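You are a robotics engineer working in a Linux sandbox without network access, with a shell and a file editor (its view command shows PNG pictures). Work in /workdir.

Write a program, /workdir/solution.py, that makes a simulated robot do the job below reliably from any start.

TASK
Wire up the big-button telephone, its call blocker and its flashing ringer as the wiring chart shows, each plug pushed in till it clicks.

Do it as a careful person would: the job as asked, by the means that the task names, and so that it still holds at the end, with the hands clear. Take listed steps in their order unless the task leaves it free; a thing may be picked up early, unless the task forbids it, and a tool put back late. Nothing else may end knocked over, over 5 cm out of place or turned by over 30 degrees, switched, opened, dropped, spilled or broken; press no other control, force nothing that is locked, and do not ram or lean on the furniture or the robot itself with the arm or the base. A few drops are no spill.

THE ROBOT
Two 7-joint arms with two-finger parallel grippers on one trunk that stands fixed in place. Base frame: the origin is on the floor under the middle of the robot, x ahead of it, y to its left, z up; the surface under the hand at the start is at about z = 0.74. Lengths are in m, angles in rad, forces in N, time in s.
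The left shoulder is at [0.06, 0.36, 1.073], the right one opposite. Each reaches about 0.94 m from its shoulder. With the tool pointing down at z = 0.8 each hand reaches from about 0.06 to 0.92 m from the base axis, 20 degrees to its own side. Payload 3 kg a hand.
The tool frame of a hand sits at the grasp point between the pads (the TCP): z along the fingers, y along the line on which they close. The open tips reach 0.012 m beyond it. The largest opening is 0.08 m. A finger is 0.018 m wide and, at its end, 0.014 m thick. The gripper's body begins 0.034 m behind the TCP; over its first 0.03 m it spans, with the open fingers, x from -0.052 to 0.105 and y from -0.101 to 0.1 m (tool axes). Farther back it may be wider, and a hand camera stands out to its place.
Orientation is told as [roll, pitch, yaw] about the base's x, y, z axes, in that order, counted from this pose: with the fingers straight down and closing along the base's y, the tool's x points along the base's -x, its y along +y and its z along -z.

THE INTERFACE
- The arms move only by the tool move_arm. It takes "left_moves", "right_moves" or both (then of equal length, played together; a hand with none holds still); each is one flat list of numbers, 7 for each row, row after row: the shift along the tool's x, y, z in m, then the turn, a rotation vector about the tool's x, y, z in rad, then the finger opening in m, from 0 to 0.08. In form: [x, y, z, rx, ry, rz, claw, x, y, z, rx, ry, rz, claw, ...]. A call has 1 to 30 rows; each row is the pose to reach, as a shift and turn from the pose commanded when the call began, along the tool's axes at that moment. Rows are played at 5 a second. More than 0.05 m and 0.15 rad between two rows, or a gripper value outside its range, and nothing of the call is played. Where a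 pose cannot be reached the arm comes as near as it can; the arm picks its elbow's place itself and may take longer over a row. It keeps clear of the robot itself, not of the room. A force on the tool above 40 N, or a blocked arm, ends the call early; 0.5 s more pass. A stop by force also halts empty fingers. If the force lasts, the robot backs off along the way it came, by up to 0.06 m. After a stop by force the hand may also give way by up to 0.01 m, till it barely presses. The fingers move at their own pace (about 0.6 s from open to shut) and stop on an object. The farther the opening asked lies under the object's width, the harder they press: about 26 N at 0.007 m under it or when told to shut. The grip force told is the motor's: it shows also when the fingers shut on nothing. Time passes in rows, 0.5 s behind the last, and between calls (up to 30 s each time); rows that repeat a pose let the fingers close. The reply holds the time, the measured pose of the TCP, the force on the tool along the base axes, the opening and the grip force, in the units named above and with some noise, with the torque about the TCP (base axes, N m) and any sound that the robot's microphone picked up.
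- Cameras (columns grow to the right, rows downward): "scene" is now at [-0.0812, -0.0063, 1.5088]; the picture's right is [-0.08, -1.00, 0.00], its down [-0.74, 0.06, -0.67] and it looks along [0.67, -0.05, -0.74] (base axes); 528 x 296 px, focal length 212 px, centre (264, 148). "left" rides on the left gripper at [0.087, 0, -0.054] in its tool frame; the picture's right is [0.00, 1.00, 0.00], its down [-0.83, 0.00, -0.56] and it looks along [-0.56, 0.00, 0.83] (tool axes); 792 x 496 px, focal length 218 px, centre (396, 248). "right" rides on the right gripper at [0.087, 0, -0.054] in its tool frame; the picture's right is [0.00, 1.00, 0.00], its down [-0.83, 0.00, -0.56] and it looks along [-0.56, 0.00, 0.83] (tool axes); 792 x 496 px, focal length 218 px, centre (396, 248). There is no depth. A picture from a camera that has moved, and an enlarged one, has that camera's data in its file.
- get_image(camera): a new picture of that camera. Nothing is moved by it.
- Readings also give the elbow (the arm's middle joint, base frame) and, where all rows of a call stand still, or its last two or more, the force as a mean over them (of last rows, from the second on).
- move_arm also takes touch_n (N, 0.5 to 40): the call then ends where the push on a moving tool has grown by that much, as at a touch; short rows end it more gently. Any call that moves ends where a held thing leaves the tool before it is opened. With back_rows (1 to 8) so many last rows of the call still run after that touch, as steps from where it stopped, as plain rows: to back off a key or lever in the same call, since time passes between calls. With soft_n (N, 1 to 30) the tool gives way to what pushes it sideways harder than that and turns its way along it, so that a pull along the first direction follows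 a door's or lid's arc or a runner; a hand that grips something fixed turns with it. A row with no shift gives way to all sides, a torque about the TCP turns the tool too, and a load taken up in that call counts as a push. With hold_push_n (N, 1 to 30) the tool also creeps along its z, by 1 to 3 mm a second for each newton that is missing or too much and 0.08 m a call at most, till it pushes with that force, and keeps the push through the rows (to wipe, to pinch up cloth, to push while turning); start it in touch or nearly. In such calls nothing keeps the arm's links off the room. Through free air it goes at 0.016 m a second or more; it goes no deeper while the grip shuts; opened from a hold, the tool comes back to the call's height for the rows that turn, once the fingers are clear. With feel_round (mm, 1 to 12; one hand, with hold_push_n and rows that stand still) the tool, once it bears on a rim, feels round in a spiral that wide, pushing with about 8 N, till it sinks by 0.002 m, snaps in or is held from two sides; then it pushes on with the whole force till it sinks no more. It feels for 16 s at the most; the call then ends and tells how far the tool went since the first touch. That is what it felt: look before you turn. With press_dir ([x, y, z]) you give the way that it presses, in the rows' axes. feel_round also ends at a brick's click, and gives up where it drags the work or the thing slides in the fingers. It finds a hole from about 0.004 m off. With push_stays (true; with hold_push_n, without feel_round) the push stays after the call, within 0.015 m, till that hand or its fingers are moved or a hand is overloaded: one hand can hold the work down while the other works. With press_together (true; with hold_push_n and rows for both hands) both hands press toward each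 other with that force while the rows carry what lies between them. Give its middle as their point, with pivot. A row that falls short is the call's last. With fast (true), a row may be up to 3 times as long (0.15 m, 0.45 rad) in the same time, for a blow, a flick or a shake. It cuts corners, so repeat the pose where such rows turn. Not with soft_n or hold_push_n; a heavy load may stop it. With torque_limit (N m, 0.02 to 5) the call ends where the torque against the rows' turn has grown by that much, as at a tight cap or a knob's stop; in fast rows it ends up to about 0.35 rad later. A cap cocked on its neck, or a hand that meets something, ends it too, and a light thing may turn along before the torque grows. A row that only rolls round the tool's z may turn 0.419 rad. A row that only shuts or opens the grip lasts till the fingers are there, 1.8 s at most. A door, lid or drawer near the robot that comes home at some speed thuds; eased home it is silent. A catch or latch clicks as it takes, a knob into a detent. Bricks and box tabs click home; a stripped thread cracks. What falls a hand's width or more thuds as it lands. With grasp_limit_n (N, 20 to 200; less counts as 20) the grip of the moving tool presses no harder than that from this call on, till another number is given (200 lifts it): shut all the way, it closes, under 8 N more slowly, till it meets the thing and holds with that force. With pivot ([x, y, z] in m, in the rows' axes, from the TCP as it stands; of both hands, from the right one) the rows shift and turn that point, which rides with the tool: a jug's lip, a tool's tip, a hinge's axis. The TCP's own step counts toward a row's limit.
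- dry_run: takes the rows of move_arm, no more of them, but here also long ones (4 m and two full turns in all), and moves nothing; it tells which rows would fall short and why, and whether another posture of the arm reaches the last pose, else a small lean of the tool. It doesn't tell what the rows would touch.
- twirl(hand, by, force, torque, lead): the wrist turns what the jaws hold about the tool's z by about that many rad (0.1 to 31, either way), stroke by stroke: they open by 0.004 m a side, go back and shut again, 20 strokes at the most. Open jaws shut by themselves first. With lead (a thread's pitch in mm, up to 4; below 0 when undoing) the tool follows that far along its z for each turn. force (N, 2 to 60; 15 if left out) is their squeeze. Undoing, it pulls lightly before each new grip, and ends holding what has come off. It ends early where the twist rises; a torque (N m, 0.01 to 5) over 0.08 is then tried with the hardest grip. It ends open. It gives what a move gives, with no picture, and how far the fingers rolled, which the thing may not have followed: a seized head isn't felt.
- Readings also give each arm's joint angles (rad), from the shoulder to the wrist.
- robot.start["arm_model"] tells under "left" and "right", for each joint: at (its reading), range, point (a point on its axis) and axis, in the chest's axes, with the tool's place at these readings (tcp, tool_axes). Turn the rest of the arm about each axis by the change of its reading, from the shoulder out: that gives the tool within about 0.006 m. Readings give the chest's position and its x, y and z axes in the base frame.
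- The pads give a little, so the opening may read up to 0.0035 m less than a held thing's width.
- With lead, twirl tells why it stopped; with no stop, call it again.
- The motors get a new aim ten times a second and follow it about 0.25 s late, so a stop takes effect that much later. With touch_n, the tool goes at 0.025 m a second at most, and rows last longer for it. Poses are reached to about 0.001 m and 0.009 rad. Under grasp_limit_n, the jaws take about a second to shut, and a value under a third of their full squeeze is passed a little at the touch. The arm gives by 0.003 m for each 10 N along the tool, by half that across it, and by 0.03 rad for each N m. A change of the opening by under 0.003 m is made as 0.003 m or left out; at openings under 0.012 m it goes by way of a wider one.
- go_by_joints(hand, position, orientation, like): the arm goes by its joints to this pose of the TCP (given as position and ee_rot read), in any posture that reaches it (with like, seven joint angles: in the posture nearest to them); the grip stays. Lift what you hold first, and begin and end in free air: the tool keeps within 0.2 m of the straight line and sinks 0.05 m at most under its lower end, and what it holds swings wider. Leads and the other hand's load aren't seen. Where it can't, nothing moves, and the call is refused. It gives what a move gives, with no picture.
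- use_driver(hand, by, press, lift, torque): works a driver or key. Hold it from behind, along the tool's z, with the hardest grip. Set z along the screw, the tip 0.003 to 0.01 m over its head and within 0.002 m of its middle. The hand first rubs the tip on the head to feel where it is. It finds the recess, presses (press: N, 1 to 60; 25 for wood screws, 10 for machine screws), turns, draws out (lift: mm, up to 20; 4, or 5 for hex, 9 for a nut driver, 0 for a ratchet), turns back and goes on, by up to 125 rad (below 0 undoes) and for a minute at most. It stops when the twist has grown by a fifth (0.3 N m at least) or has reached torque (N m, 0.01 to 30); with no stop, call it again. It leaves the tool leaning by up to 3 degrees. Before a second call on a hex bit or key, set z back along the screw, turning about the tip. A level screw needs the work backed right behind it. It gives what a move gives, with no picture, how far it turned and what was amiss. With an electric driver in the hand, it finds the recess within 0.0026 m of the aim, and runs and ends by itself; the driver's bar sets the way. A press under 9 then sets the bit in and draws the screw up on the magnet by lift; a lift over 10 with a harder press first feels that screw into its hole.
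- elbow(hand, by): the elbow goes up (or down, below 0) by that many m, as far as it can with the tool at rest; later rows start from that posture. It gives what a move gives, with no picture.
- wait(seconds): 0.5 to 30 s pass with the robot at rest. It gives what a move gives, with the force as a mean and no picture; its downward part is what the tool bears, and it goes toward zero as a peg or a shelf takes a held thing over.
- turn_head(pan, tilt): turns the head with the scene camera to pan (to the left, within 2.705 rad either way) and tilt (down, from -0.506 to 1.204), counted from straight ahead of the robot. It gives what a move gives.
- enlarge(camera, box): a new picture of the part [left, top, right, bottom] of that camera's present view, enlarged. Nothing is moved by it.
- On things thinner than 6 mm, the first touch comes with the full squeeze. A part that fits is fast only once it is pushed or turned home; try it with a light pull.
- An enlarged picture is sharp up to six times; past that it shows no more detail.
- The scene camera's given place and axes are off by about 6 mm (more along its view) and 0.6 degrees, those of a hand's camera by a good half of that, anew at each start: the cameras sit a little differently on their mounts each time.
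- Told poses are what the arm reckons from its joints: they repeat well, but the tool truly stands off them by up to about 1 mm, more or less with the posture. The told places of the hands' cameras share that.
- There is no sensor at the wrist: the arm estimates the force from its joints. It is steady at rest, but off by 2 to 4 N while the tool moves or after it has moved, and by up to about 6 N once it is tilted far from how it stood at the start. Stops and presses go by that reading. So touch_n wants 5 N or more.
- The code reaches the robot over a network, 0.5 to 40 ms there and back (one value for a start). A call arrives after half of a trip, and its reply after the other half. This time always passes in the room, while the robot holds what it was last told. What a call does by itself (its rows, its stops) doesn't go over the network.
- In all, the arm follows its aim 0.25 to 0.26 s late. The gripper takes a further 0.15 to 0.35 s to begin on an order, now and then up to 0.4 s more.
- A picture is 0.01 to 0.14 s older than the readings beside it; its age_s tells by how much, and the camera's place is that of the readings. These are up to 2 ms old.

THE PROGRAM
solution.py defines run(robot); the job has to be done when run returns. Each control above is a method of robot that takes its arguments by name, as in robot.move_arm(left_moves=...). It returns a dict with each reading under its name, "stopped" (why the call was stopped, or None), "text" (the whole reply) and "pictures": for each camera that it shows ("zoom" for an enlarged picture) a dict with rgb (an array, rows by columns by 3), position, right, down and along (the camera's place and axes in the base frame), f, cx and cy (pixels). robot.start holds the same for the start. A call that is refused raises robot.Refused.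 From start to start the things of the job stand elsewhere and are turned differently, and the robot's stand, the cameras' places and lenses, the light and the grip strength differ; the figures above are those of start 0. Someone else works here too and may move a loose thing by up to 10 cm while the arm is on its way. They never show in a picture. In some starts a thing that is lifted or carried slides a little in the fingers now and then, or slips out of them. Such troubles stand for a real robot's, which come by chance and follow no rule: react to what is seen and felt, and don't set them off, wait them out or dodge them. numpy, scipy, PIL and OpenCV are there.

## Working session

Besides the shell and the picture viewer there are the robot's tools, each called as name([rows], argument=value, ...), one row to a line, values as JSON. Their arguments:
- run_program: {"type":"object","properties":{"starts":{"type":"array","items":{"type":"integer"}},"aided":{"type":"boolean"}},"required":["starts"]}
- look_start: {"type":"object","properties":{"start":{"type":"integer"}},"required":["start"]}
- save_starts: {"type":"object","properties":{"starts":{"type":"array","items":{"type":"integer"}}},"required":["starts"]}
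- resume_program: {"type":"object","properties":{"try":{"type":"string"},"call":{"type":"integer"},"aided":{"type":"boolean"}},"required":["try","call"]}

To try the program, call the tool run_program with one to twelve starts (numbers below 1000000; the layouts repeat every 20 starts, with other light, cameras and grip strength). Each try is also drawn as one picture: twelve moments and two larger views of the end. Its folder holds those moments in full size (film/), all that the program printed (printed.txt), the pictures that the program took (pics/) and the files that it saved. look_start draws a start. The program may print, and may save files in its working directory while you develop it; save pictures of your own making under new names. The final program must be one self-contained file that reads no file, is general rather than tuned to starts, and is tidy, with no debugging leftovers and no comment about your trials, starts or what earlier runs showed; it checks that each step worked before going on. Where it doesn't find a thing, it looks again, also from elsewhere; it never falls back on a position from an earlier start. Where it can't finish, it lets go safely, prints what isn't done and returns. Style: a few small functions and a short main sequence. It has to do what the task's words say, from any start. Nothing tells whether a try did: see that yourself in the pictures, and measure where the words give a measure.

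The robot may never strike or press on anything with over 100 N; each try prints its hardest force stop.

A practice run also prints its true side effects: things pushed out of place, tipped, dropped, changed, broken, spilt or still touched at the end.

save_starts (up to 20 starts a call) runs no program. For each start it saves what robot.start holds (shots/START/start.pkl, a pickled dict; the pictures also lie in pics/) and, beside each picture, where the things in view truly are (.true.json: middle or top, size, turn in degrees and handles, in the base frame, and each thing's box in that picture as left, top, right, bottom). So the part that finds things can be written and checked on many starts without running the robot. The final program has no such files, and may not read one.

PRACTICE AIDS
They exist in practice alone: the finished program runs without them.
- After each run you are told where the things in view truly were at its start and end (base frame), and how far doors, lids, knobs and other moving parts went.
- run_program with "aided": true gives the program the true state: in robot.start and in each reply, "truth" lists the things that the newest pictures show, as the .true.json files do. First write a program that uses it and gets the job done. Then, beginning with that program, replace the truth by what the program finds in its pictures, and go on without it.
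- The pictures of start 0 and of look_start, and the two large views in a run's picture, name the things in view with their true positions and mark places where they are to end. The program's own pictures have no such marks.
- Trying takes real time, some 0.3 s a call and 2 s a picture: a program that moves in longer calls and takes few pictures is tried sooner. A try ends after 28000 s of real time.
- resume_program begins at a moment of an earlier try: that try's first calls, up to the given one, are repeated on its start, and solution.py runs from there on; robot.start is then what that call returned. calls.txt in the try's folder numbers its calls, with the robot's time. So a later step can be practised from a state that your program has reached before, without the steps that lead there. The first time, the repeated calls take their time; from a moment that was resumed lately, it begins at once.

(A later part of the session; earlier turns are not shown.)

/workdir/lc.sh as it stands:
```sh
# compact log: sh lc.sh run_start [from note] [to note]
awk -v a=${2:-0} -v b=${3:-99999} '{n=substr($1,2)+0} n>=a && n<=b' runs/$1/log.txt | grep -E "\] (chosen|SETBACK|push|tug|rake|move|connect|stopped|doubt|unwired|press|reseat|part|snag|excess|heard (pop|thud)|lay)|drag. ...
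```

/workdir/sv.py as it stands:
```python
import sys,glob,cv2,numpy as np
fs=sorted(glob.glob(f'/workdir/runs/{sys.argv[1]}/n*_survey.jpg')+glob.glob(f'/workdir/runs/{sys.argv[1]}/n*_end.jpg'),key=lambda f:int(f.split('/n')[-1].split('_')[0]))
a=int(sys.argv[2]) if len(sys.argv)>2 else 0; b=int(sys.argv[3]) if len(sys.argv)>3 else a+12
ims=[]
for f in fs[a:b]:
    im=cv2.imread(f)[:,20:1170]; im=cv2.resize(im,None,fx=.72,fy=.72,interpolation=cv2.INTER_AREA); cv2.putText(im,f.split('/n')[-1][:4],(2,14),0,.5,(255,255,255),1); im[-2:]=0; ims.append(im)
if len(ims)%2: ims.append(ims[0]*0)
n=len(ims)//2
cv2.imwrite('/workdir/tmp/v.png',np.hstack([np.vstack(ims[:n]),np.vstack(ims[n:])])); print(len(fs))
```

```bash
cd /workdir && cat src/a_base.py src/b_map.py
```

```text
"""Wire up the big-button telephone, its call blocker and its flashing ringer."""
import contextlib
import itertools
from collections import namedtuple

import cv2
import numpy as np
from scipy.ndimage import gaussian_filter, map_coordinates
from scipy.optimize import least_squares
from scipy.spatial.transform import Rotation

UP = np.array([0.0, 0.0, 1.0])
TOOL_DOWN = np.diag([-1.0, 1.0, -1.0])
CAMERA_IN_TOOL = np.array([0.087, 0.0, -0.054])
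TABLE_Z = 0.74
TRAVEL_Z = TABLE_Z + 0.125
SNAG_N, PUSH_N = 12, 31

# The five devices stand in one row with their fronts flush. Places are given in the row's
# frame: s to the right of the line terminal's socket, d out from the fronts, h above the table.
SOCKET_H = 0.030
DEVICE_H = 0.056
PLUG_H, BODY_LENGTH, CABLE_WIDTH = 0.006, 0.026, 0.004
TABLE_S, TABLE_D = (-0.185, 1.0), 0.248
Socket = namedtuple("Socket", "name lead s face")  # face: brightness of the front against the rim
SOCKETS = [
    Socket("line terminal LINE", "grey", 0.0, 1.2),
    Socket("call blocker LINE", "grey", 0.104, 0.3),
    Socket("call blocker PHONE", "white", 0.150, 0.3),
    Socket("call blocker 6 V", "black", 0.196, 0.3),
    Socket("power block 6 V", "black", 0.291, 0.8),
    Socket("power block 9 V", "red", 0.339, 0.8),
    Socket("telephone LINE", "white", 0.465, 1.2),
    Socket("telephone BELL", "blue", 0.555, 1.2),
    Socket("flashing ringer BELL", "blue", 0.692, 1.2),
    Socket("flashing ringer 9 V", "red", 0.748, 1.2),
]

# The devices' tops as coloured patches: from s, to s, from depth, to depth (mm), colour.
WOOD = (150, 85, 50)
TELEPHONE_TOP = [(410, 610, 0, 188, (200, 192, 165))] + [
    (423 + 36 * i, 454 + 36 * i, 34 + 36 * j, 64 + 36 * j, (140, 140, 142)) for i in range(3) for j in range(4)]
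FIXED_TOPS = [
    (-34, 34, 0, 50, (215, 210, 200)),
    (80, 220, 0, 80, (70, 70, 70)), (93, 164, 30, 70, (160, 175, 145)), (179, 211, 34, 66, (190, 60, 60)),
    (265, 365, 0, 62, (125, 125, 128)), (287, 347, 28, 54, (195, 195, 195)),
    (660, 780, 0, 76, (205, 205, 200)), (730, 770, 30, 70, (215, 130, 40)),
]

# The leads in the order of wiring, the small loops first: length, how far the loop reaches out when it is
# plugged in, width of a plug's body, length of its metal tip, and the size of the mouth that takes it.
Lead = namedtuple("Lead", "length loop width tip mouth")
LEADS = {
    "grey": Lead(0.30, 0.137, 0.015, 0.014, (0.0130, 0.0091)),
    "black": Lead(0.31, 0.140, 0.012, 0.010, (0.0066, 0.0066)),
    "blue": Lead(0.33, 0.148, 0.012, 0.015, (0.0043, 0.0043)),
    "white": Lead(0.51, 0.180, 0.015, 0.014, (0.0130, 0.0091)),
    "red": Lead(0.61, 0.190, 0.012, 0.010, (0.0066, 0.0066)),
}
LEAD_TONES = {"grey": (0.49, -1.03, 0), "white": (0.9, -0.94, 0), "black": (-0.42, -0.91, 0),
              "red": (-0.32, 0.05, 0.83), "blue": (0.05, -1.84, 0.16)}
WOOD_TONES = [(0, 0, 0), (-0.6, 0, 0), (-0.3, -0.25, 0), (0.25, -0.3, 0), (0.5, -0.5, 0)]  # plain, shaded, shining


class Setback(Exception):
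    """A step did not work out; the scene has to be looked at afresh."""


class NoWay(Setback):
    """A way of tackling a plug is not open; nothing has been moved."""


def distance(first, second):
    return np.linalg.norm(first - second)


def heading(angle):
    return np.array([np.cos(angle), np.sin(angle), 0.0])


def wrap(angle):
    return (angle + np.pi) % (2 * np.pi) - np.pi


def attitude(yaw, tilt):
    """Tool axes with the camera behind the heading and the fingers tilted forward."""
    return Rotation.from_euler("yz", [-tilt, yaw]).as_matrix() @ TOOL_DOWN


# ---------------------------------------------------------------- cameras and arms

class View:
    """A picture with its camera, corrected by the error of the camera's mount."""

    def __init__(self, picture, error=np.zeros(4)):
        axes = np.array([picture["right"], picture["down"], picture["along"]])
        self.rgb = picture["rgb"]
        self.position = picture["position"] + error[:3] @ axes
        self.axes = Rotation.from_rotvec([0, 0, error[3]]).as_matrix() @ axes
        self.f = picture["f"]
        self.centre = np.array([picture["cx"], picture["cy"]]) - 0.5

    def project(self, points):
        local = (points - self.position) @ self.axes.T
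        return self.f * local[..., :2] / np.maximum(local[..., 2:], 1e-3) + self.centre

    def rectify(self, points):
        """The colours seen at a grid of points."""
        return cv2.remap(self.rgb, self.project(points).astype(np.float32), None, cv2.INTER_LINEAR,
                         borderMode=cv2.BORDER_REPLICATE).astype(np.float32)

    def shows(self, points):
        """Which points lie in the picture, short of the hand's own fingers."""
        column, line = np.moveaxis(self.project(points), -1, 0)
        return (line > 0) & (line < self.centre[1] + 0.25 * self.f) & (column > 0) & (column < self.rgb.shape[1] - 1)

    def sample(self, image, points):
        pixels = self.project(points)
        return map_coordinates(image, [pixels[..., 1], pixels[..., 0]], order=1, mode="nearest")


def mosaic(views, points):
    """The colours at a grid of points, each taken from the nearest camera."""
    nearest = np.argmin([np.linalg.norm(points - view.position, axis=-1) for view in views], axis=0)
    return np.choose(nearest[..., None], [view.rectify(points) for view in views])


class Hand:
    """One arm with its gripper and camera."""

    def __init__(self, robot, name):
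        self.robot, self.name = robot, name
        self.side = 1 if name == "left" else -1
        self.reading = robot.start
        self.yaw = self.tilt = 0.0
        self.opening = 0.08
        self.clicked = False
        self.wary = 0  # so many of the next moves are slow and guarded, after a snag
        self.camera_error = np.zeros(4)

    def read(self, key):
        return np.array(self.reading[f"{self.name}_{key}"])

    @property
    def position(self):
        return self.read("position")

    @property
    def axes(self):
        return Rotation.from_euler("xyz", self.read("ee_rot")).as_matrix() @ TOOL_DOWN

    @property
    def holding(self):
        return self.opening == 0 and self.read("finger_gap") > 0.002

    def rows(self, poses):
        here, axes = self.position, self.axes
        return [[*axes.T @ (position - here), *Rotation.from_matrix(axes.T @ attitude(yaw, tilt)).as_rotvec(),
                 self.opening] for position, yaw, tilt in poses]

    def play(self, rows, **options):
        self.reading = self.robot.move_arm(**{f"{self.name}_moves": np.ravel(rows).tolist()}, **options)
        self.clicked = self.clicked or "snap" in (self.reading.get("heard") or "")
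        return self.reading["stopped"]

    def reaches(self, poses):
        reply = self.robot.dry_run(**{f"{self.name}_moves": np.ravel(self.rows(poses)).tolist()})
        return "fall short" not in reply["text"]

    def go(self, position, yaw=None, tilt=None, step=0.035, rest=0, **options):
        """Move along a straight line, and make sure of having arrived."""
        start = np.r_[self.position, self.yaw, self.tilt]
        end = np.r_[position, self.yaw if yaw is None else yaw, self.tilt if tilt is None else tilt]
        count = int(max(np.linalg.norm((end - start)[:3]) / step, np.linalg.norm((end - start)[3:]) / 0.11)) + 1
        path = np.r_[np.linspace(start, end, count + 1)[1:], np.tile(end, (rest, 1))]
        if self.wary:
            self.wary -= 1
            options.setdefault("touch_n", 2 * SNAG_N)
        for part in np.array_split(path, len(path) // 22 + 1):
            stopped = self.play(self.rows((pose[:3], *pose[3:]) for pose in part), **options)
            if not stopped and 0.006 < distance(self.position, part[-1, :3]) < 0.02:
                stopped = self.shift(part[-1, :3] - self.position, rows=2, **options)
            self.wary = 3 if stopped else self.wary
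            if stopped or np.linalg.norm(self.position - part[-1, :3]) > 0.006:
                roll, pitch, yaw = self.read("ee_rot")
                self.yaw, self.tilt = self.yaw + wrap(yaw - self.yaw), -pitch
                note("snag", str(stopped)[:18], self.position - part[-1, :3], self.position, self.read("contact_force"), self.read("joint angles"))
                raise Setback(f"the {self.name} hand did not arrive")
            self.yaw, self.tilt = part[-1, 3:]

    def travel(self, position, yaw, tilt, rest=0):
        """Go over the top of everything on the table."""
        if self.position[2] < TRAVEL_Z - 0.005:
            self.go(np.r_[self.position[:2], TRAVEL_Z])
        if position[2] < TRAVEL_Z:
            self.go(np.r_[position[:2], TRAVEL_Z], yaw, tilt)
        self.go(position, yaw, tilt, step=0.015 if position[2] < TRAVEL_Z else 0.035, rest=rest)

    def unwind(self, position, yaw):
        """Bring the arm back to its plain posture, with the fingers straight down."""
        self.reading = self.robot.go_by_joints(hand=self.name, position=position.tolist(), orientation=[0, 0, yaw],
                                               like=[0, 0.1, 0, 2.2, 0, 1, 0])
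        self.yaw, self.tilt = yaw, 0.0

    def shift(self, offset, rows=1, rest=0, **options):
        """Shift the commanded pose in equal steps; returns why it stopped early, if it did."""
        steps = np.minimum(np.arange(1, rows + rest + 1) / rows, 1)
        return self.play([[*self.axes.T @ offset * part, 0, 0, 0, self.opening] for part in steps], **options)

    def grip(self, opening):
        self.opening = opening
        self.shift(np.zeros(3), rest=3)
        return float(self.read("finger_gap"))

    def look(self, point=None, zoom=1):
        """A picture of this hand's camera, enlarged round a point if one is given."""
        if point is None:
            return View(self.robot.get_image(camera=self.name)["pictures"][self.name], self.camera_error)
        return View(self.enlarge(point, zoom), self.camera_error)

    def enlarge(self, point, zoom):
        first = self.robot.start["pictures"][self.name]
        lens_axes = np.array([[0, 1, 0], [-0.827, 0, -0.562], [-0.562, 0, 0.827]])
        local = lens_axes @ (self.axes.T @ (point - self.position) - CAMERA_IN_TOOL) - self.camera_error[:3]
        size = np.array(first["rgb"].shape[1::-1])
        half = size / 2 / zoom
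        middle = np.clip(first["f"] * local[:2] / local[2] + size / 2, half, size - half)
        box = np.r_[middle - half, middle + half].round().astype(int).tolist()
        return self.robot.enlarge(camera=self.name, box=box)["pictures"]["zoom"]


def pad_borders(gap, outward):
    """Points (tool frame) along the four borders between the black pads and the light fingers."""
    t = np.linspace(0, 1, 14)[:, None]
    lines = []
    for side in (1, -1):
        y = gap / 2 + outward
        lines.append([0.0086, side * (y + 0.0094), -0.004] + t * [0, 0, 0.012])
        lines.append([-0.007, side * (y + 0.0080), -0.0063] + t * [0.013, 0, 0])
    return np.array(lines)


def calibrate(hand):
    """Find the error of the camera's mount from where the open hand's own pads appear."""
    picture = hand.enlarge(hand.position, 2.4)
    grey = gaussian_filter(picture["rgb"].mean(2), 0.7)

    def borders(outward):
        return pad_borders(0.08, outward) @ hand.axes.T + hand.position

    view = View(picture)
    trials = np.array(list(itertools.product(range(-11, 12), range(-11, 12), range(-20, 21)))) / 1000
    shifts = (trials @ view.axes)[:, None, None]
    light, dark = (view.sample(np.log(grey + 10), borders(outward) - shifts) for outward in (0.001, -0.001))
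    contrast = np.clip(light - dark, -1, 0.6).mean(2)
    error = np.r_[trials[np.argmax(contrast.mean(1) + contrast.min(1))], 0]
    offsets = np.linspace(-0.0012, 0.0012, 49)
    for _ in range(3):
        view = View(picture, error)
        across = np.array([borders(outward) for outward in offsets])
        weight = np.maximum(np.gradient(view.sample(grey, across), axis=0), 1e-3)[..., None] ** 3
        seen = view.project((across * weight).sum(0) / weight.sum(0))

        def misses(trial):
            lines = View(picture, trial).project(borders(0))
            along = lines[:, -1:] - lines[:, :1]
            normal = along[..., ::-1] * [1, -1] / np.linalg.norm(along, axis=2, keepdims=True)
            return ((seen - lines) * normal).sum(2).ravel()

        fit = least_squares(misses, error, loss="soft_l1", f_scale=0.3, x_scale=[1e-3, 1e-3, 1e-3, 1e-2])
        error = fit.x
    if np.median(abs(fit.fun)) > 0.6:
        raise Setback(f"the {hand.name} camera could not make out its own fingers")
    hand.camera_error = error


# ---------------------------------------------------------------- the row of devices

class Row:
    """The frame of the device fronts; yaw is the heading of a plug that goes into them."""

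    def __init__(self, origin, yaw):
        self.origin, self.yaw = origin, yaw
        self.axes = np.array([heading(yaw - np.pi / 2), -heading(yaw), UP])

    def point(self, s, d, h=0.0):
        return self.origin + np.stack(np.broadcast_arrays(s, d, h), -1) @ self.axes

    def place(self, point):
        return (point - self.origin) @ self.axes.T


def match_tops(views, patches, deep, around, reach, turns):
    """The row frame, within reach of a guess, in which the coloured patches fit the pictures best."""
    cell = 0.003
    corners = np.array([patch[:4] for patch in patches]) / 1000
    s = np.arange(corners[:, 0].min() - 0.02, corners[:, 1].max() + 0.02, cell)
    depth = np.arange(0, deep, cell)
    template = np.tile(np.float32(WOOD), (len(depth), len(s), 1))
    for (left, right, near, far), patch in zip(corners, patches):
        template[np.ix_((depth >= near) & (depth < far), (s >= left) & (s < right))] = patch[4]
    margin = int(reach / cell)
    wide_s, wide_depth = (axis[0] + cell * np.arange(-margin, len(axis) + margin) for axis in (s, depth))
    best = (-1, None)
    for turn in turns:
        row = Row(around.origin, around.yaw + turn)
        row.origin = row.origin + around.point(s.mean(), 0) - row.point(s.mean(), 0)
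        grid = row.point(wide_s[None], -wide_depth[:, None], DEVICE_H)
        fit = cv2.matchTemplate(mosaic(views, grid), template, cv2.TM_CCOEFF_NORMED)
        i, j = np.unravel_index(fit.argmax(), fit.shape)
        if fit[i, j] > best[0]:
            best = fit[i, j], Row(row.point((j - margin) * cell, (margin - i) * cell), row.yaw)
    return best


def sight_socket(hand, socket, guess, row, zoom, reach):
    """The camera's place and the point of the front's plane where it sees the socket's mouth."""
    cell = 0.00015
    kind = LEADS[socket.lead]
    view = hand.look(guess, zoom)

    def grid(half_width, half_height):
        return np.meshgrid(*(cell * np.arange(-int(half / cell), int(half / cell) + 1)
                             for half in (half_width, half_height)))

    u, v = grid(*np.add(kind.mouth, 0.006) / 2)
    if kind.mouth[0] == kind.mouth[1]:
        outside = np.hypot(u, v) - kind.mouth[0] / 2
    else:
        outside = np.maximum(abs(u) - kind.mouth[0] / 2, abs(v) - kind.mouth[1] / 2)
    template = np.interp(outside, [-0.0002, 0.0002, 0.0004, 0.0008], [0.15, 1, 1, socket.face])
    wide_u, wide_v = grid(u.max() + reach, v.max() + 0.007)
    points = guess + wide_u[..., None] * row.axes[0] + wide_v[..., None] * UP
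    front = view.rectify(points).mean(2)
    fit = cv2.matchTemplate(front, template.astype(np.float32), cv2.TM_CCOEFF_NORMED)
    i, j = np.unravel_index(fit.argmax(), fit.shape)
    note("socket", socket.name, fit[i, j], image=front if fit[i, j] < 0.8 else None)
    if fit[i, j] < 0.65:
        return None
    return view.position, points[i + len(u) // 2, j + u.shape[1] // 2]


def locate_socket(hand, socket, row):
    """Triangulate a socket's mouth from two sides, and from more if those disagree."""
    guess = row.point(socket.s, 0, SOCKET_H)
    hand.opening = 0.08
    rays, move = [], hand.travel
    for aside, out in ((0.035, 0.07), (-0.035, 0.07), (0.05, 0.09), (-0.05, 0.09), (0.0, 0.08)):
        station = row.point(socket.s - aside * hand.side, out, 0.085)
        move(station, row.yaw, 0.2, rest=2)
        move = hand.go
        ray = sight_socket(hand, socket, guess, row, 4, 0.02)
        if ray is None:
            continue
        for other in rays:
            mouth, miss = meet(ray, other)
            apart = np.linalg.norm(ray[0] - other[0]) > 0.045
            note("meet", socket.name, miss, row.place(mouth))
            if apart and miss < 0.001 and np.linalg.norm(mouth - guess) < 0.025:
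                return mouth
        rays.append(ray)
    raise Setback(f"{socket.name} was not found")


def meet(first, second):
    """The point nearest to two rays, each given by two points, and how far they pass apart."""
    (a, b), (c, d) = first, second
    t, u = np.linalg.lstsq(np.c_[b - a, c - d], c - a, rcond=None)[0]
    p, q = a + t * (b - a), c + u * (d - c)
    return (p + q) / 2, np.linalg.norm(p - q)


def find_row(hands):
    """Find the devices by their tops, then fix the row's frame by its two outermost sockets."""
    for x, height in ((0.63, 1.05), (0.55, 1.08), (0.68, 1.08)):
        for hand in hands[::-1]:
            hand.travel(np.array([x, 0.2 * hand.side, height]), 0.0, 0.05, rest=1)
        views = [hand.look() for hand in hands]
        fit, row = match_tops(views, FIXED_TOPS + TELEPHONE_TOP, 0.1,
                              Row(np.array([0.7, 0.37, TABLE_Z]), 0.0), 0.27, np.radians(np.arange(-24, 24.1, 1)))
        note("row", fit, row.origin, row.yaw)
        if fit < 0.4:
            continue
        try:
            ends = [locate_socket(hands[0], SOCKETS[0], row), locate_socket(hands[1], SOCKETS[-1], row)]
        except Setback:
            continue
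        along = ends[1] - ends[0]
        note("ends", ends, np.linalg.norm(along))
        if abs(np.linalg.norm(along) - SOCKETS[-1].s) < 0.008:
            origin = np.r_[ends[0][:2], (ends[0][2] + ends[1][2]) / 2 - SOCKET_H]
            return Row(origin, np.arctan2(along[0], -along[1]))
    raise Setback("the devices were not found")


def find_telephone(hand, row):
    """The telephone is loose and stands askew: its own frame, from its top."""
    hand.opening = 0.08
    for s, d in ((0.51, 0.03), (0.46, 0.08), (0.56, 0.08)):
        hand.travel(row.point(s, d, 0.24), row.yaw, 0.1, rest=1)
        fit, frame = match_tops([hand.look()], TELEPHONE_TOP, 0.21, row, 0.11, np.radians(np.arange(-30, 30.1, 1)))
        note("phone", fit, row.place(frame.point(0.51, 0)), frame.yaw - row.yaw)
        if fit > 0.4:
            return frame
    raise Setback("the telephone was not found")


# ---------------------------------------------------------------- the leads on the table

Part = namedtuple("Part", "lead centre yaw width")  # a plug's body, headed like its tip, or a piece of cable


def tones(rgb):
    """Brightness, red against blue, and both against green, on a logarithmic scale."""
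    return np.log(rgb + 8) @ np.float32([[0, 1, 1], [1, 0, -2], [0, -1, 1]])


def shares(tone):
    """How likely a tone, counted from that of the wood, is each lead's colour."""
    known = np.float32(list(LEAD_TONES.values()) + WOOD_TONES)
    misfit = (((tone[..., None, :] - known) / np.float32([0.2, 0.2, 0.15])) ** 2).sum(-1)
    likely = np.exp((misfit.min(-1, keepdims=True) - misfit) / 2)
    return dict(zip(LEAD_TONES, np.moveaxis(likely / likely.sum(-1, keepdims=True), -1, 0)))


def plug_template(kind):
    """Weights, in millimetre cells round a plug, for its own colour and for anything but wood."""
    along, across = np.meshgrid(np.arange(-44, 45), abs(np.arange(-14, 15)))
    side, tip, pin = 500 * kind.width, 13 + 1000 * kind.tip, 500 * kind.mouth[0] - 0.5

    def zone(start, end, inner, outer):
        inside = (along >= start) & (along <= end) & (across >= inner) & (across <= outer)
        return np.float32(inside / inside.sum())

    beyond = zone(tip + 2, tip + 14, 0, 3)
    own = (zone(-13, 13, 0, side - 0.5) - 0.6 * zone(-13, 13, side + 1, side + 4) - 0.3 * zone(-22, -14, 5, side + 1)
           - 0.1 * zone(14, 20, pin + 1, side + 1) + 0.3 * zone(-44, -14, 0, 2) - 0.3 * beyond)
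    return own, 0.2 * zone(14, tip - 1, 0, pin - 1) - 0.1 * beyond


class Map:
    """The table in front of the devices as seen from above, in millimetre cells."""

    def __init__(self, views, row, phone):
        self.row, self.views = row, views
        points = row.point(np.arange(*TABLE_S, 0.001)[None], np.arange(0, TABLE_D, 0.001)[:, None], PLUG_H)
        s, d, _ = np.moveaxis(phone.place(points), -1, 0)
        bare = (d > 0.003) | (abs(s - 0.51) > 0.105)
        tone = np.zeros(points.shape, np.float32)
        nearest = np.full(bare.shape, np.inf)
        self.woods = []
        for view in views:
            seen = bare & view.shows(points)
            distance = np.linalg.norm((points - view.position)[..., :2], axis=-1)
            picture = tones(view.rectify(points))
            self.woods.append(np.median(picture[seen & (distance < 0.22)], axis=0))
            better = seen & (distance < nearest)
            tone[better], nearest[better] = picture[better] - self.woods[-1], distance[better]
        self.colours = shares(tone)
        chroma = cv2.GaussianBlur(tone, (0, 0), 0.8)[..., 1:]
        ground = np.dstack([cv2.medianBlur(np.clip(128 + 60 * layer, 0, 255).astype(np.uint8), 45) / 60 - 128 / 60
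                            for layer in np.moveaxis(chroma, -1, 0)])
        off = np.maximum(ground[..., 0] - chroma[..., 0], chroma[..., 1] - ground[..., 1])
        self.things = np.clip((off - 0.2) / 0.2, 0, 1).astype(np.float32)
        self.tone, self.fits = tone, {}

    def patch(self, layer, centre, yaw, along, across):
        """A layer on a grid (mm) laid out from a centre along a heading."""
        points = centre + (along[None, :, None] * heading(yaw) + across[:, None, None] * heading(yaw + np.pi / 2)) / 1000
        cells = (self.row.place(points)[..., :2] - [TABLE_S[0], 0]) * 1000
        return cv2.remap(layer, cells.astype(np.float32), None, cv2.INTER_LINEAR)

    def cell(self, column, line):
        return self.row.point(TABLE_S[0] + column / 1000, line / 1000, PLUG_H)

    def plugs(self, lead):
        """The plugs of a lead that lie on the table, the clearest first."""
        blobs = cv2.GaussianBlur(self.colours[lead], (0, 0), 4)
        found = []
        while len(found) < 8 and blobs.max() > 0.5:
            peak = cv2.minMaxLoc(blobs)[3]
            cv2.circle(blobs, peak, 18, 0, -1)
            found.append(self.fit_plug(lead, self.cell(*peak)))
        plugs = []
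        for fit, plug in sorted(found, key=lambda pair: -pair[0]):
            if fit > 0.75 and all(np.linalg.norm(plug.centre - other.centre) > 0.02 for other in plugs):
                plugs.append(plug)
                self.fits[id(plug)] = fit
        return plugs

    def fit_plug(self, lead, near):
        layers = list(zip((self.colours[lead], self.things), plug_template(LEADS[lead])))

        def place(yaw):
            fit = sum(cv2.matchTemplate(self.patch(layer, near, yaw, np.arange(-58, 59), np.arange(-19, 20)),
                                        weights, cv2.TM_CCORR) for layer, weights in layers)
            _, best, _, (j, i) = cv2.minMaxLoc(fit)
            return best, yaw, near + ((j - 14) * heading(yaw) + (i - 5) * heading(yaw + np.pi / 2)) / 1000

        rough = max(map(place, np.radians(np.arange(0, 360, 6))))[1]
        fit, yaw, centre = max(map(place, rough + np.radians(np.arange(-5, 6))))
        return fit, Part(lead, centre, wrap(yaw), LEADS[lead].width)

    def cable(self, lead):
        """Straight, thin pieces of a lead."""
        core = cv2.GaussianBlur(self.colours[lead], (0, 0), 1.2)
        core[:30] = 0  # the shade of the fronts
        cells = np.argwhere(core > 0.5)[:, ::-1]
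        pieces, unvisited = [], np.ones(len(cells), bool)
        while unvisited.any():
            distance = np.linalg.norm(cells - cells[unvisited][0], axis=1)
            unvisited &= distance > 8
            near = cells[distance < 11]
            if len(near) > 35:
                spread, axes = np.linalg.eigh(np.cov(near.T))
                along = axes[:, 1] @ self.row.axes[:2]
                if spread[0] < 3.5 and spread[1] > 25:
                    pieces.append(Part(lead, self.cell(*near.mean(0)), np.arctan2(along[1], along[0]), CABLE_WIDTH))
        return pieces

    def clutter(self, part):
        """How much lies where the fingers would come down beside a part; about 1 for a cable."""
        beside = 500 * part.width + np.arange(2.5, 18)
        others = self.things * (1 - self.colours[part.lead])
        return self.patch(others, part.centre, part.yaw, np.arange(-15, 7), np.r_[-beside, beside]).sum() / 100

    def covered(self, plug):
        """How much of another lead lies both on a plug and beside it; about 1 for a cable across it."""
        beside = 500 * plug.width + np.arange(3, 6)
        return max(min(self.patch(layer, plug.centre, plug.yaw, np.arange(-20, 11), np.arange(-1, 2)).sum(),
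                       self.patch(layer, plug.centre, plug.yaw, np.arange(-30, 21), np.r_[-beside, beside]).sum() / 2)
                   for lead, layer in self.colours.items() if lead != plug.lead) / 12

    def seated(self, lead, points):
        """How much of a lead's colour shows at some points above the table."""
        best = np.argmin([np.linalg.norm(view.position - points.mean(0)) for view in self.views])
        return shares(tones(self.views[best].rectify(points[None])) - self.woods[best])[lead].mean()
```

```bash
cd /workdir && python3 sv.py 030_start117 0 14
```

```text
45
```

View /workdir/tmp/v.png

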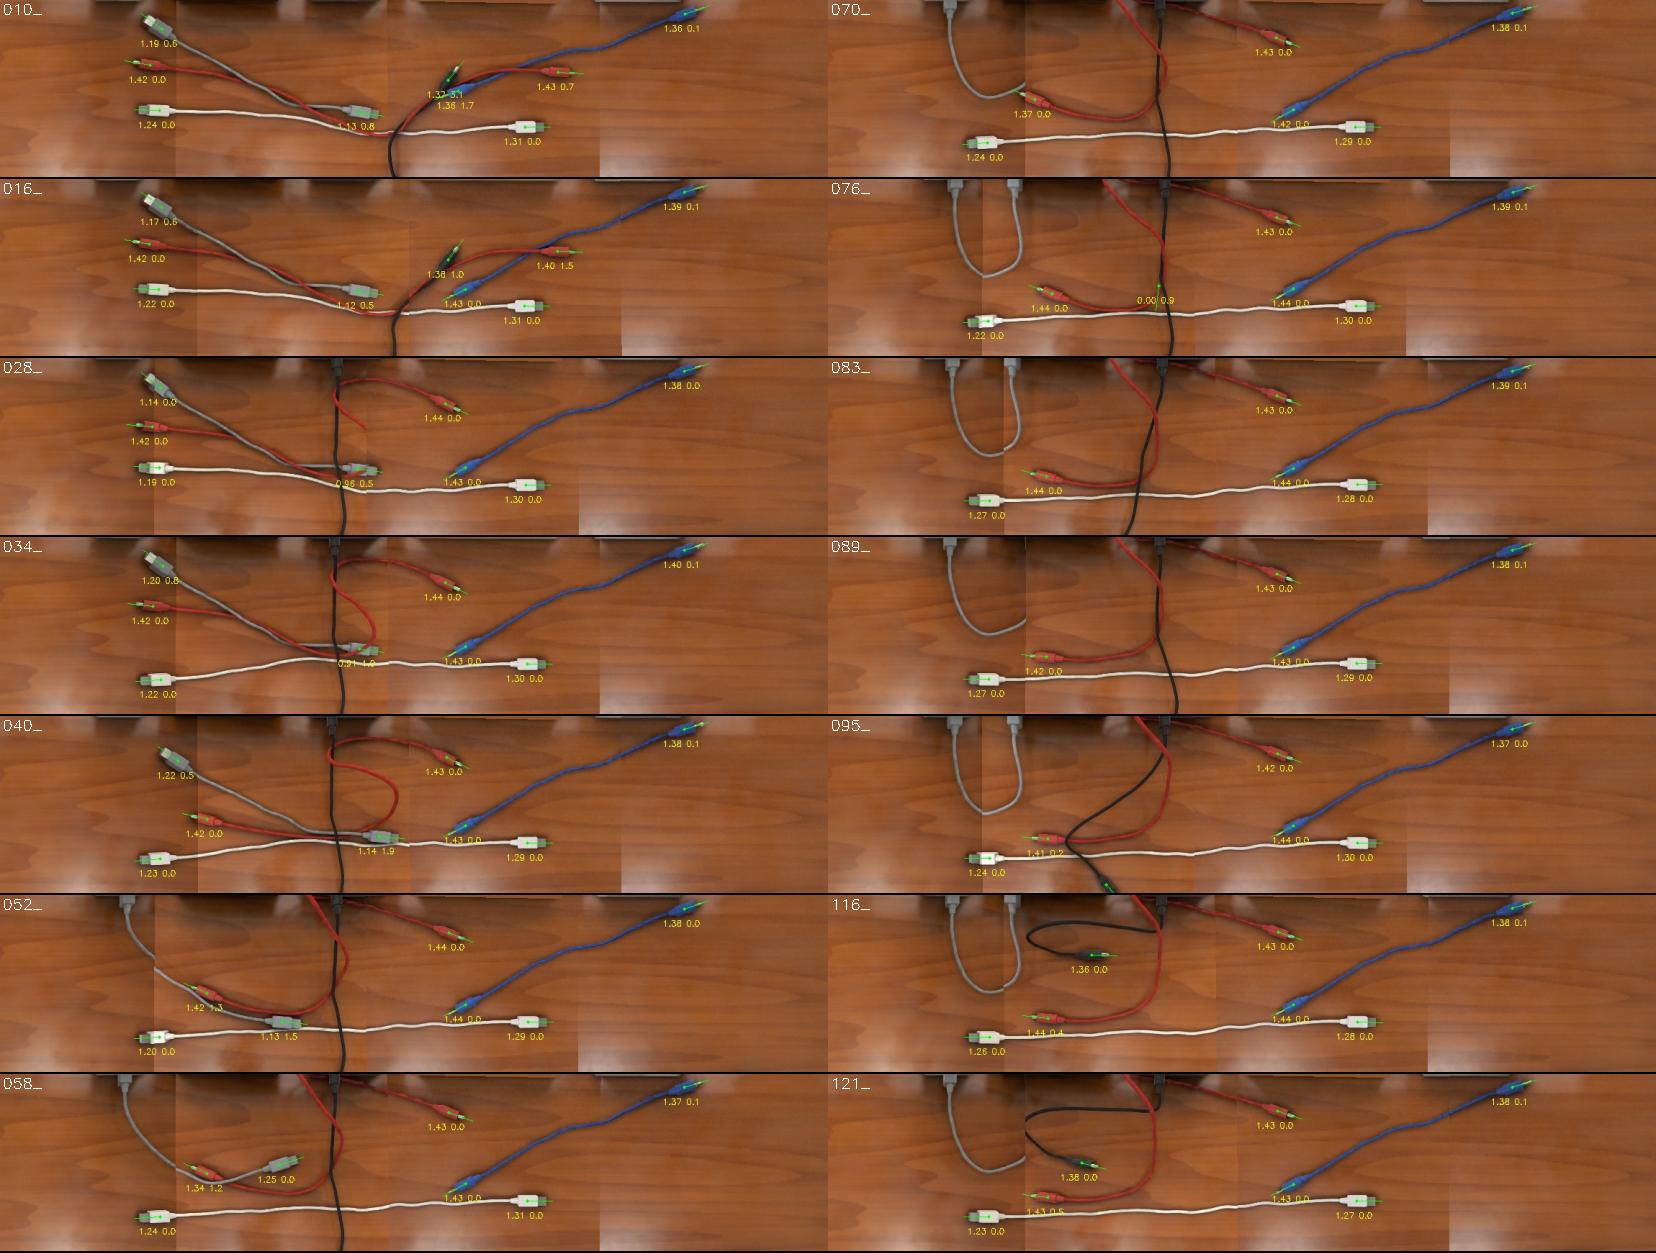

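```bash
cd /workdir && python3 sv.py 030_start117 14 28
```

```text
45
```

View /workdir/tmp/v.png

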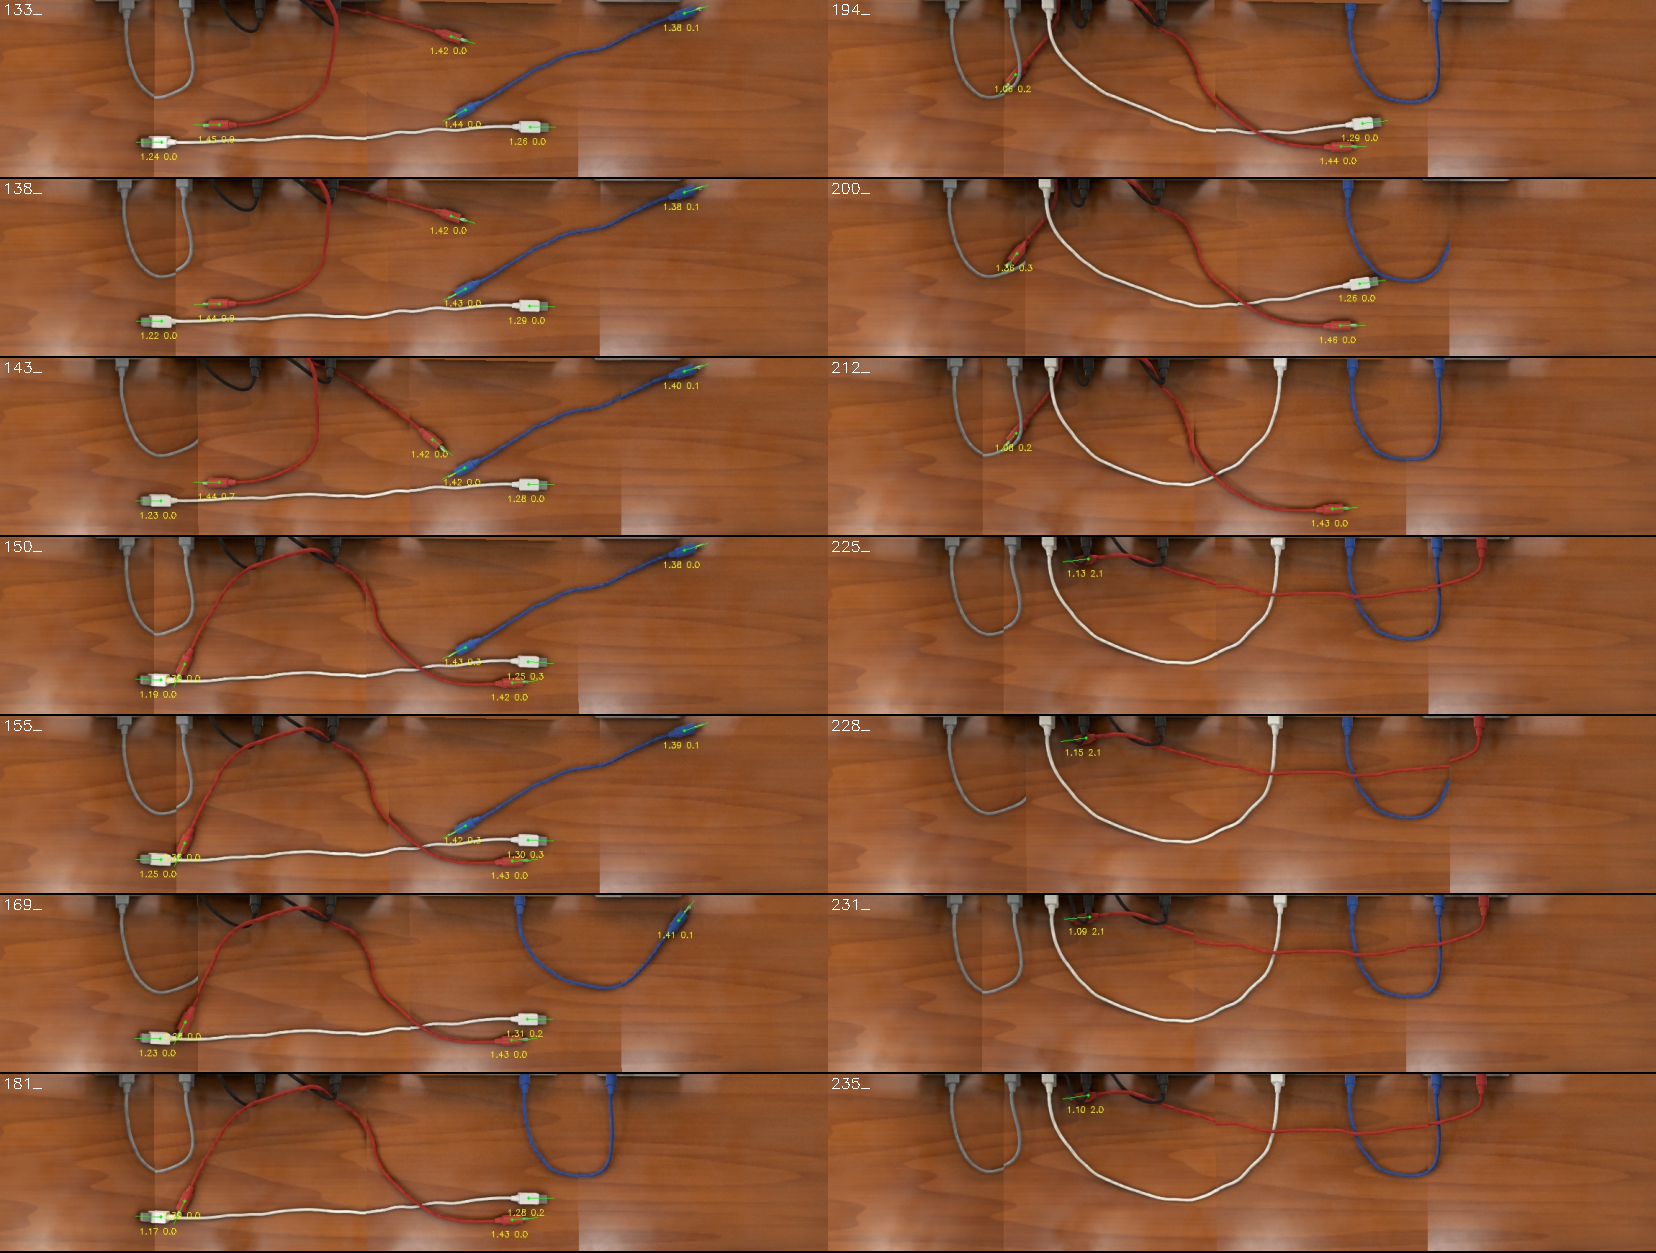

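```bash
cd /workdir && ls runs/030_start117/film; ls runs/030_start117/pics | tail -12; sed -n '/^\[225 /,/^\[262 /p' runs/030_start117/log.txt | cut -c1-200
```

```text
00_0s.png
01_50s.png
02_99s.png
03_156s.png
04_244s.png
05_380s.png
06_615s.png
07_756s.png
08_932s.png
09_1147s.png
10_1413s.png
11_1674s.png
989_zoom.json
989_zoom.png
991_zoom.json
991_zoom.png
993_right.json
993_right.png
995_zoom.json
995_zoom.png
997_zoom.json
997_zoom.png
999_zoom.json
999_zoom.png
[225 c896] survey
[226 c896] chosen red 0.196 0.0295 0.006 1.6939 0.7529
[227 c898] phone 0.5522 [ 0.5101 -0.003   0.    ] -0.0175
[228 c906] survey
[229 c906] chosen red 0.193 0.0303 0.006 1.7114 0.8151
[230 c912] phone 0.5666 [ 0.5101 -0.003   0.    ] -0.0175
[231 c916] survey
[232 c916] chosen red 0.198 0.0296 0.006 1.6765 0.5945
[233 c918] phone 0.5635 [ 0.5101 -0.003   0.    ] -0.0175
[234 c926] doubt call blocker PHONE 0.5519
[235 c926] survey
[236 c926] chosen red 0.1959 0.0295 0.006 1.6939 0.6974
[237 c928] phone 0.565 [ 0.5101 -0.003   0.    ] -0.0175
[238 c936] survey
[239 c936] chosen red 0.1931 0.0308 0.006 1.7289 0.8696
[240 c942] phone 0.5495 [ 0.5101 -0.003   0.    ] -0.0175
[241 c946] doubt call blocker PHONE 0.5937
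[242 c946] survey
[243 c946] chosen red 0.1979 0.0297 0.006 1.6939 0.7437
[244 c948] phone 0.5563 [ 0.5101 -0.003   0.    ] -0.0175
[245 c956] survey
[246 c956] chosen red 0.197 0.0296 0.006 1.6939 0.7272
[247 c958] phone 0.575 [ 0.5101 -0.003   0.    ] -0.0175
[248 c966] survey
[249 c966] chosen red 0.194 0.0302 0.006 1.7114 0.7465
[250 c972] phone 0.5566 [ 0.5101 -0.003   0.    ] -0.0175
[251 c976] survey
[252 c976] chosen red 0.1979 0.0295 0.006 1.659 0.6528
[253 c977] tug 3.8692 [0.3442 0.0595] [0.4369 0.2204] -0.5
[254 c979] close (array([0.3395, 0.061 , 0.006 ]), np.float64(1.222462694385902), np.float32(0.0))
[255 c983] excess 0.0103
[256 c983] SETBACK something is in the way of the fingers at the red lead
[257 c988] phone 0.5735 [ 0.5101 -0.003   0.    ] -0.0175
[258 c996] doubt call blocker PHONE 0.5951
[259 c996] survey
[260 c996] chosen red 0.196 0.0289 0.006 1.659 0.6016
[261 c998] phone 0.5591 [ 0.5101 -0.003   0.    ] -0.0175
[262 c1006] survey
```

View /workdir/runs/030_start117/film.png

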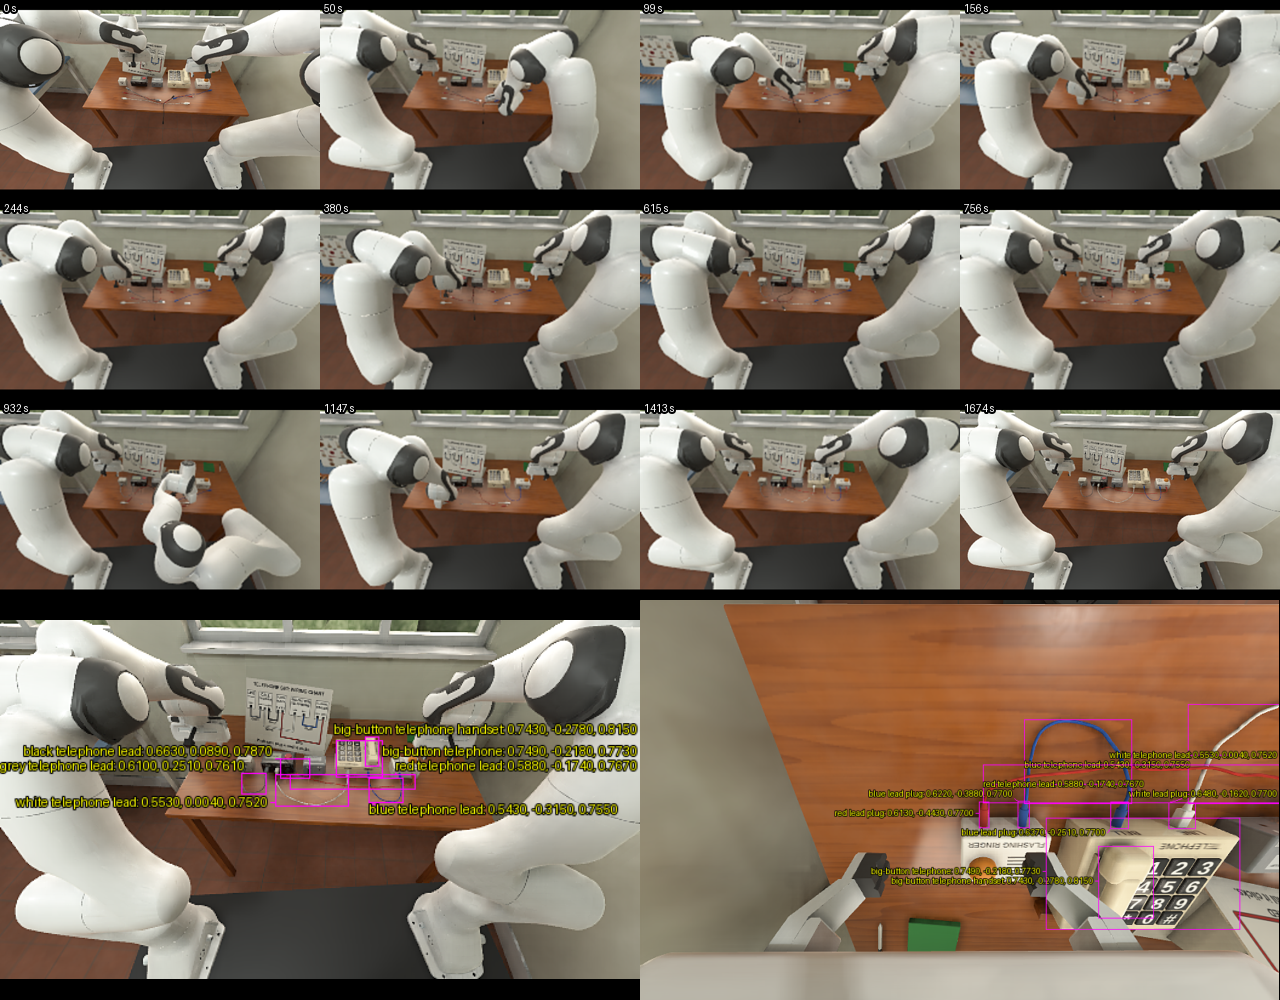

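```bash
cd /workdir && sh lc.sh 030_start111; sh lc.sh 030_start103
```

```text
[11c30] grey .074 .057 1.6 |rake
[16c51] grey .101 .114 2.4 |connect l line terminal LINE .12 |OK
[28c99] grey .242 .072 -1.1 |move 1.062 [.242 .072] [.217 .124 ] .5 |excess .007 |INWAY
[35c119] grey .242 .072 -1.1 |connect l call blocker LINE .12 |excess .007 |INWAY
[45c145] grey .242 .072 -1.1 |move 1.053 [.242 .072] [.217 .124 ] .5 |excess .006 |INWAY
[52c165] grey .243 .072 -1.1 |connect l call blocker LINE .3 |excess .004 |INWAY
[62c191] grey .242 .072 -1.1 |connect l call blocker LINE .3 |OK
[75c243] red* .165 .090 1.6 |rake
[80c263] red* .170 .127 2.0 |part black .0 .4
[87c286] red* .171 .127 2.0 |tug 1.774 [.206 .112] [.159 .164] -.5
[93c312] black .213 .156 1.7 |move .474 [.213 .156 ] [.188 .124 ] -.5 |excess .008 |INWAY
[101c333] black .205 .162 1.8 |part white .0 .4
[108c356] black .502 .069 -1.2 |rake
[113c377] black .202 .160 1.8 |move .556 [.202 .160] [.177 .124 ] -.5
[120c404] black .175 .123 1.4 |connect l call blocker 6 V .12 |OK
[132c449] black .438 .118 -1.3 |part blue .0 .4
[138c472] black .437 .117 -1.4 |connect l power block 6 V .12 |excess .004 |INWAY
[148c498] black .438 .117 -1.3 |move .746 [.438 .117] [.388 .124 ] .0
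[154c524] black .383 .122 -1.0 |move .551 [.383 .122] [.383 .16 ] .0
[160c550] black .389 .164 -1.2 |connect l power block 6 V .12 |OK
[172c601] white* .663 .043 -0.9 |move 1.620 [.663 .043] [.688 .178 ] .0
[179c629] blue .775 .122 -1.6 |connect r flashing ringer BELL .12 |OK
[191c679] blue .452 .173 1.7 |move .832 [.452 .173] [.452 .124] -.5
[197c705] blue .449 .125 1.2 |move .757 [.449 .125] [.474 .088 ] -.5
[203c731] blue .470 .091 0.8 |connect r telephone BELL .3 |OK
[215c785] white .206 .198 1.9 |connect l call blocker PHONE .12 |OK
[228c832] white .610 .148 -2.0 |tug 3.301 [.535 .126] [.484 .194] .5 |SETBACK the white lead does not lie as it seem
[234c847] white .611 .149 -2.0 |tug 3.620 [.577 .134] [.549 .199] .5 |excess .003 |INWAY
[241c868] white .609 .148 -2.0 |tug 4.640 [.400 .121] [.313 .2 ] .5
[247c894] white .504 .112 -1.2 |move .29 [.504 .112] [.479 .124 ] .0
[253c920] white .479 .123 -1.0 |connect r telephone LINE .12 |OK
[265c966] red .615 .135 -1.7 |tug 3.247 [.459 .149 ] [.609 .228] .5
[271c993] red .688 .103 -1.1 |connect r flashing ringer 9 V .3 |OK
[283c1041] red .215 .144 1.2 |move .743 [.215 .144] [.240 .196 ] .0 |snag stopped in row 1 ( [.044 .025 -.001 ] [.5 |SETBACK the left hand did not arrive
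[291c1067] red .215 .154 1.4 |move .660 [.215 .154] [.240 .196 ] .0 |snag stopped in row 1 ( [.040 .025 -.000] [.50 |SETBACK the left hand did not arrive
[299c1093] red .215 .154 1.5 |tug 3.261 [.267 .161] [.292 .202] .0 |excess .004 |INWAY
[306c1114] red .215 .154 1.5 |connect l power block 9 V .12 |excess .003 |INWAY
[317c1141] red .213 .158 1.5 |rake
[323c1162] red .213 .182 1.7 |connect l power block 9 V .12 |OK

[11c30] grey .012 .167 1.7 |connect l line terminal LINE .12 |OK
[23c78] grey .227 .148 -1.6 |connect l call blocker LINE .12 |OK
[35c129] white* .175 .069 1.7 |rake
[40c149] black .332 .091 1.6 |move .412 [.332 .091] [.232 .142] .0 |SETBACK the black lead lies too near to the de
[46c163] black .331 .091 1.6 |connect l call blocker 6 V .3 |excess .003 |INWAY
[56c189] black .331 .091 1.5 |move .539 [.331 .091] [.306 .124 ] .0 |SETBACK the black lead lies too near to the de
[62c203] black .331 .091 1.6 |connect l call blocker 6 V .3 |excess .003 |INWAY
[72c229] black .331 .090 1.6 |connect l call blocker 6 V .3 |heard thud |OK
[94c315] black .438 .072 -1.1 |move 1.018 [.438 .072] [.388 .142 ] .0
[100c342] black .389 .142 -1.2 |connect r power block 6 V .12 |OK
[112c394] red* .623 .139 -1.4 |move .538 [.623 .139] [.698 .16 ] .0
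[118c421] white* .672 .060 -1.4 |rake
[123c442] white* .671 .129 -1.7 |move 1.210 [.671 .129] [.646 .196 ] .5
[129c468] blue .770 .066 -1.0 |connect r flashing ringer BELL .4 |OK
[141c518] blue .471 .138 1.1 |move .665 [.471 .138] [.496 .106 ] -.5
[147c544] blue .491 .109 0.9 |connect r telephone BELL .3 |push False 2 -.014 [-.074 28.887 -1.8 ] |push False 0 .000 [-.394 .504 .6 ] |press False False .003 .008 |doubt telephone BELL .0 |unwired telephone BELL
[166c641] blue .493 .069 0.5 |connect r telephone BELL .3 |OK
[178c696] white .179 .123 1.7 |connect l call blocker PHONE .12 |OK
[190c744] white .609 .155 -2.1 |move .886 [.609 .155] [.584 .196 ] .5
[197c771] white .598 .173 -1.7 |connect r telephone LINE .12 |push False 2 -.026 [5.046 33.423 3.1 ]
[209c839] red .689 .138 -1.5 |connect r flashing ringer 9 V .3 |OK
[221c887] red .223 .201 1.5 |connect r power block 9 V .12 |OK
```

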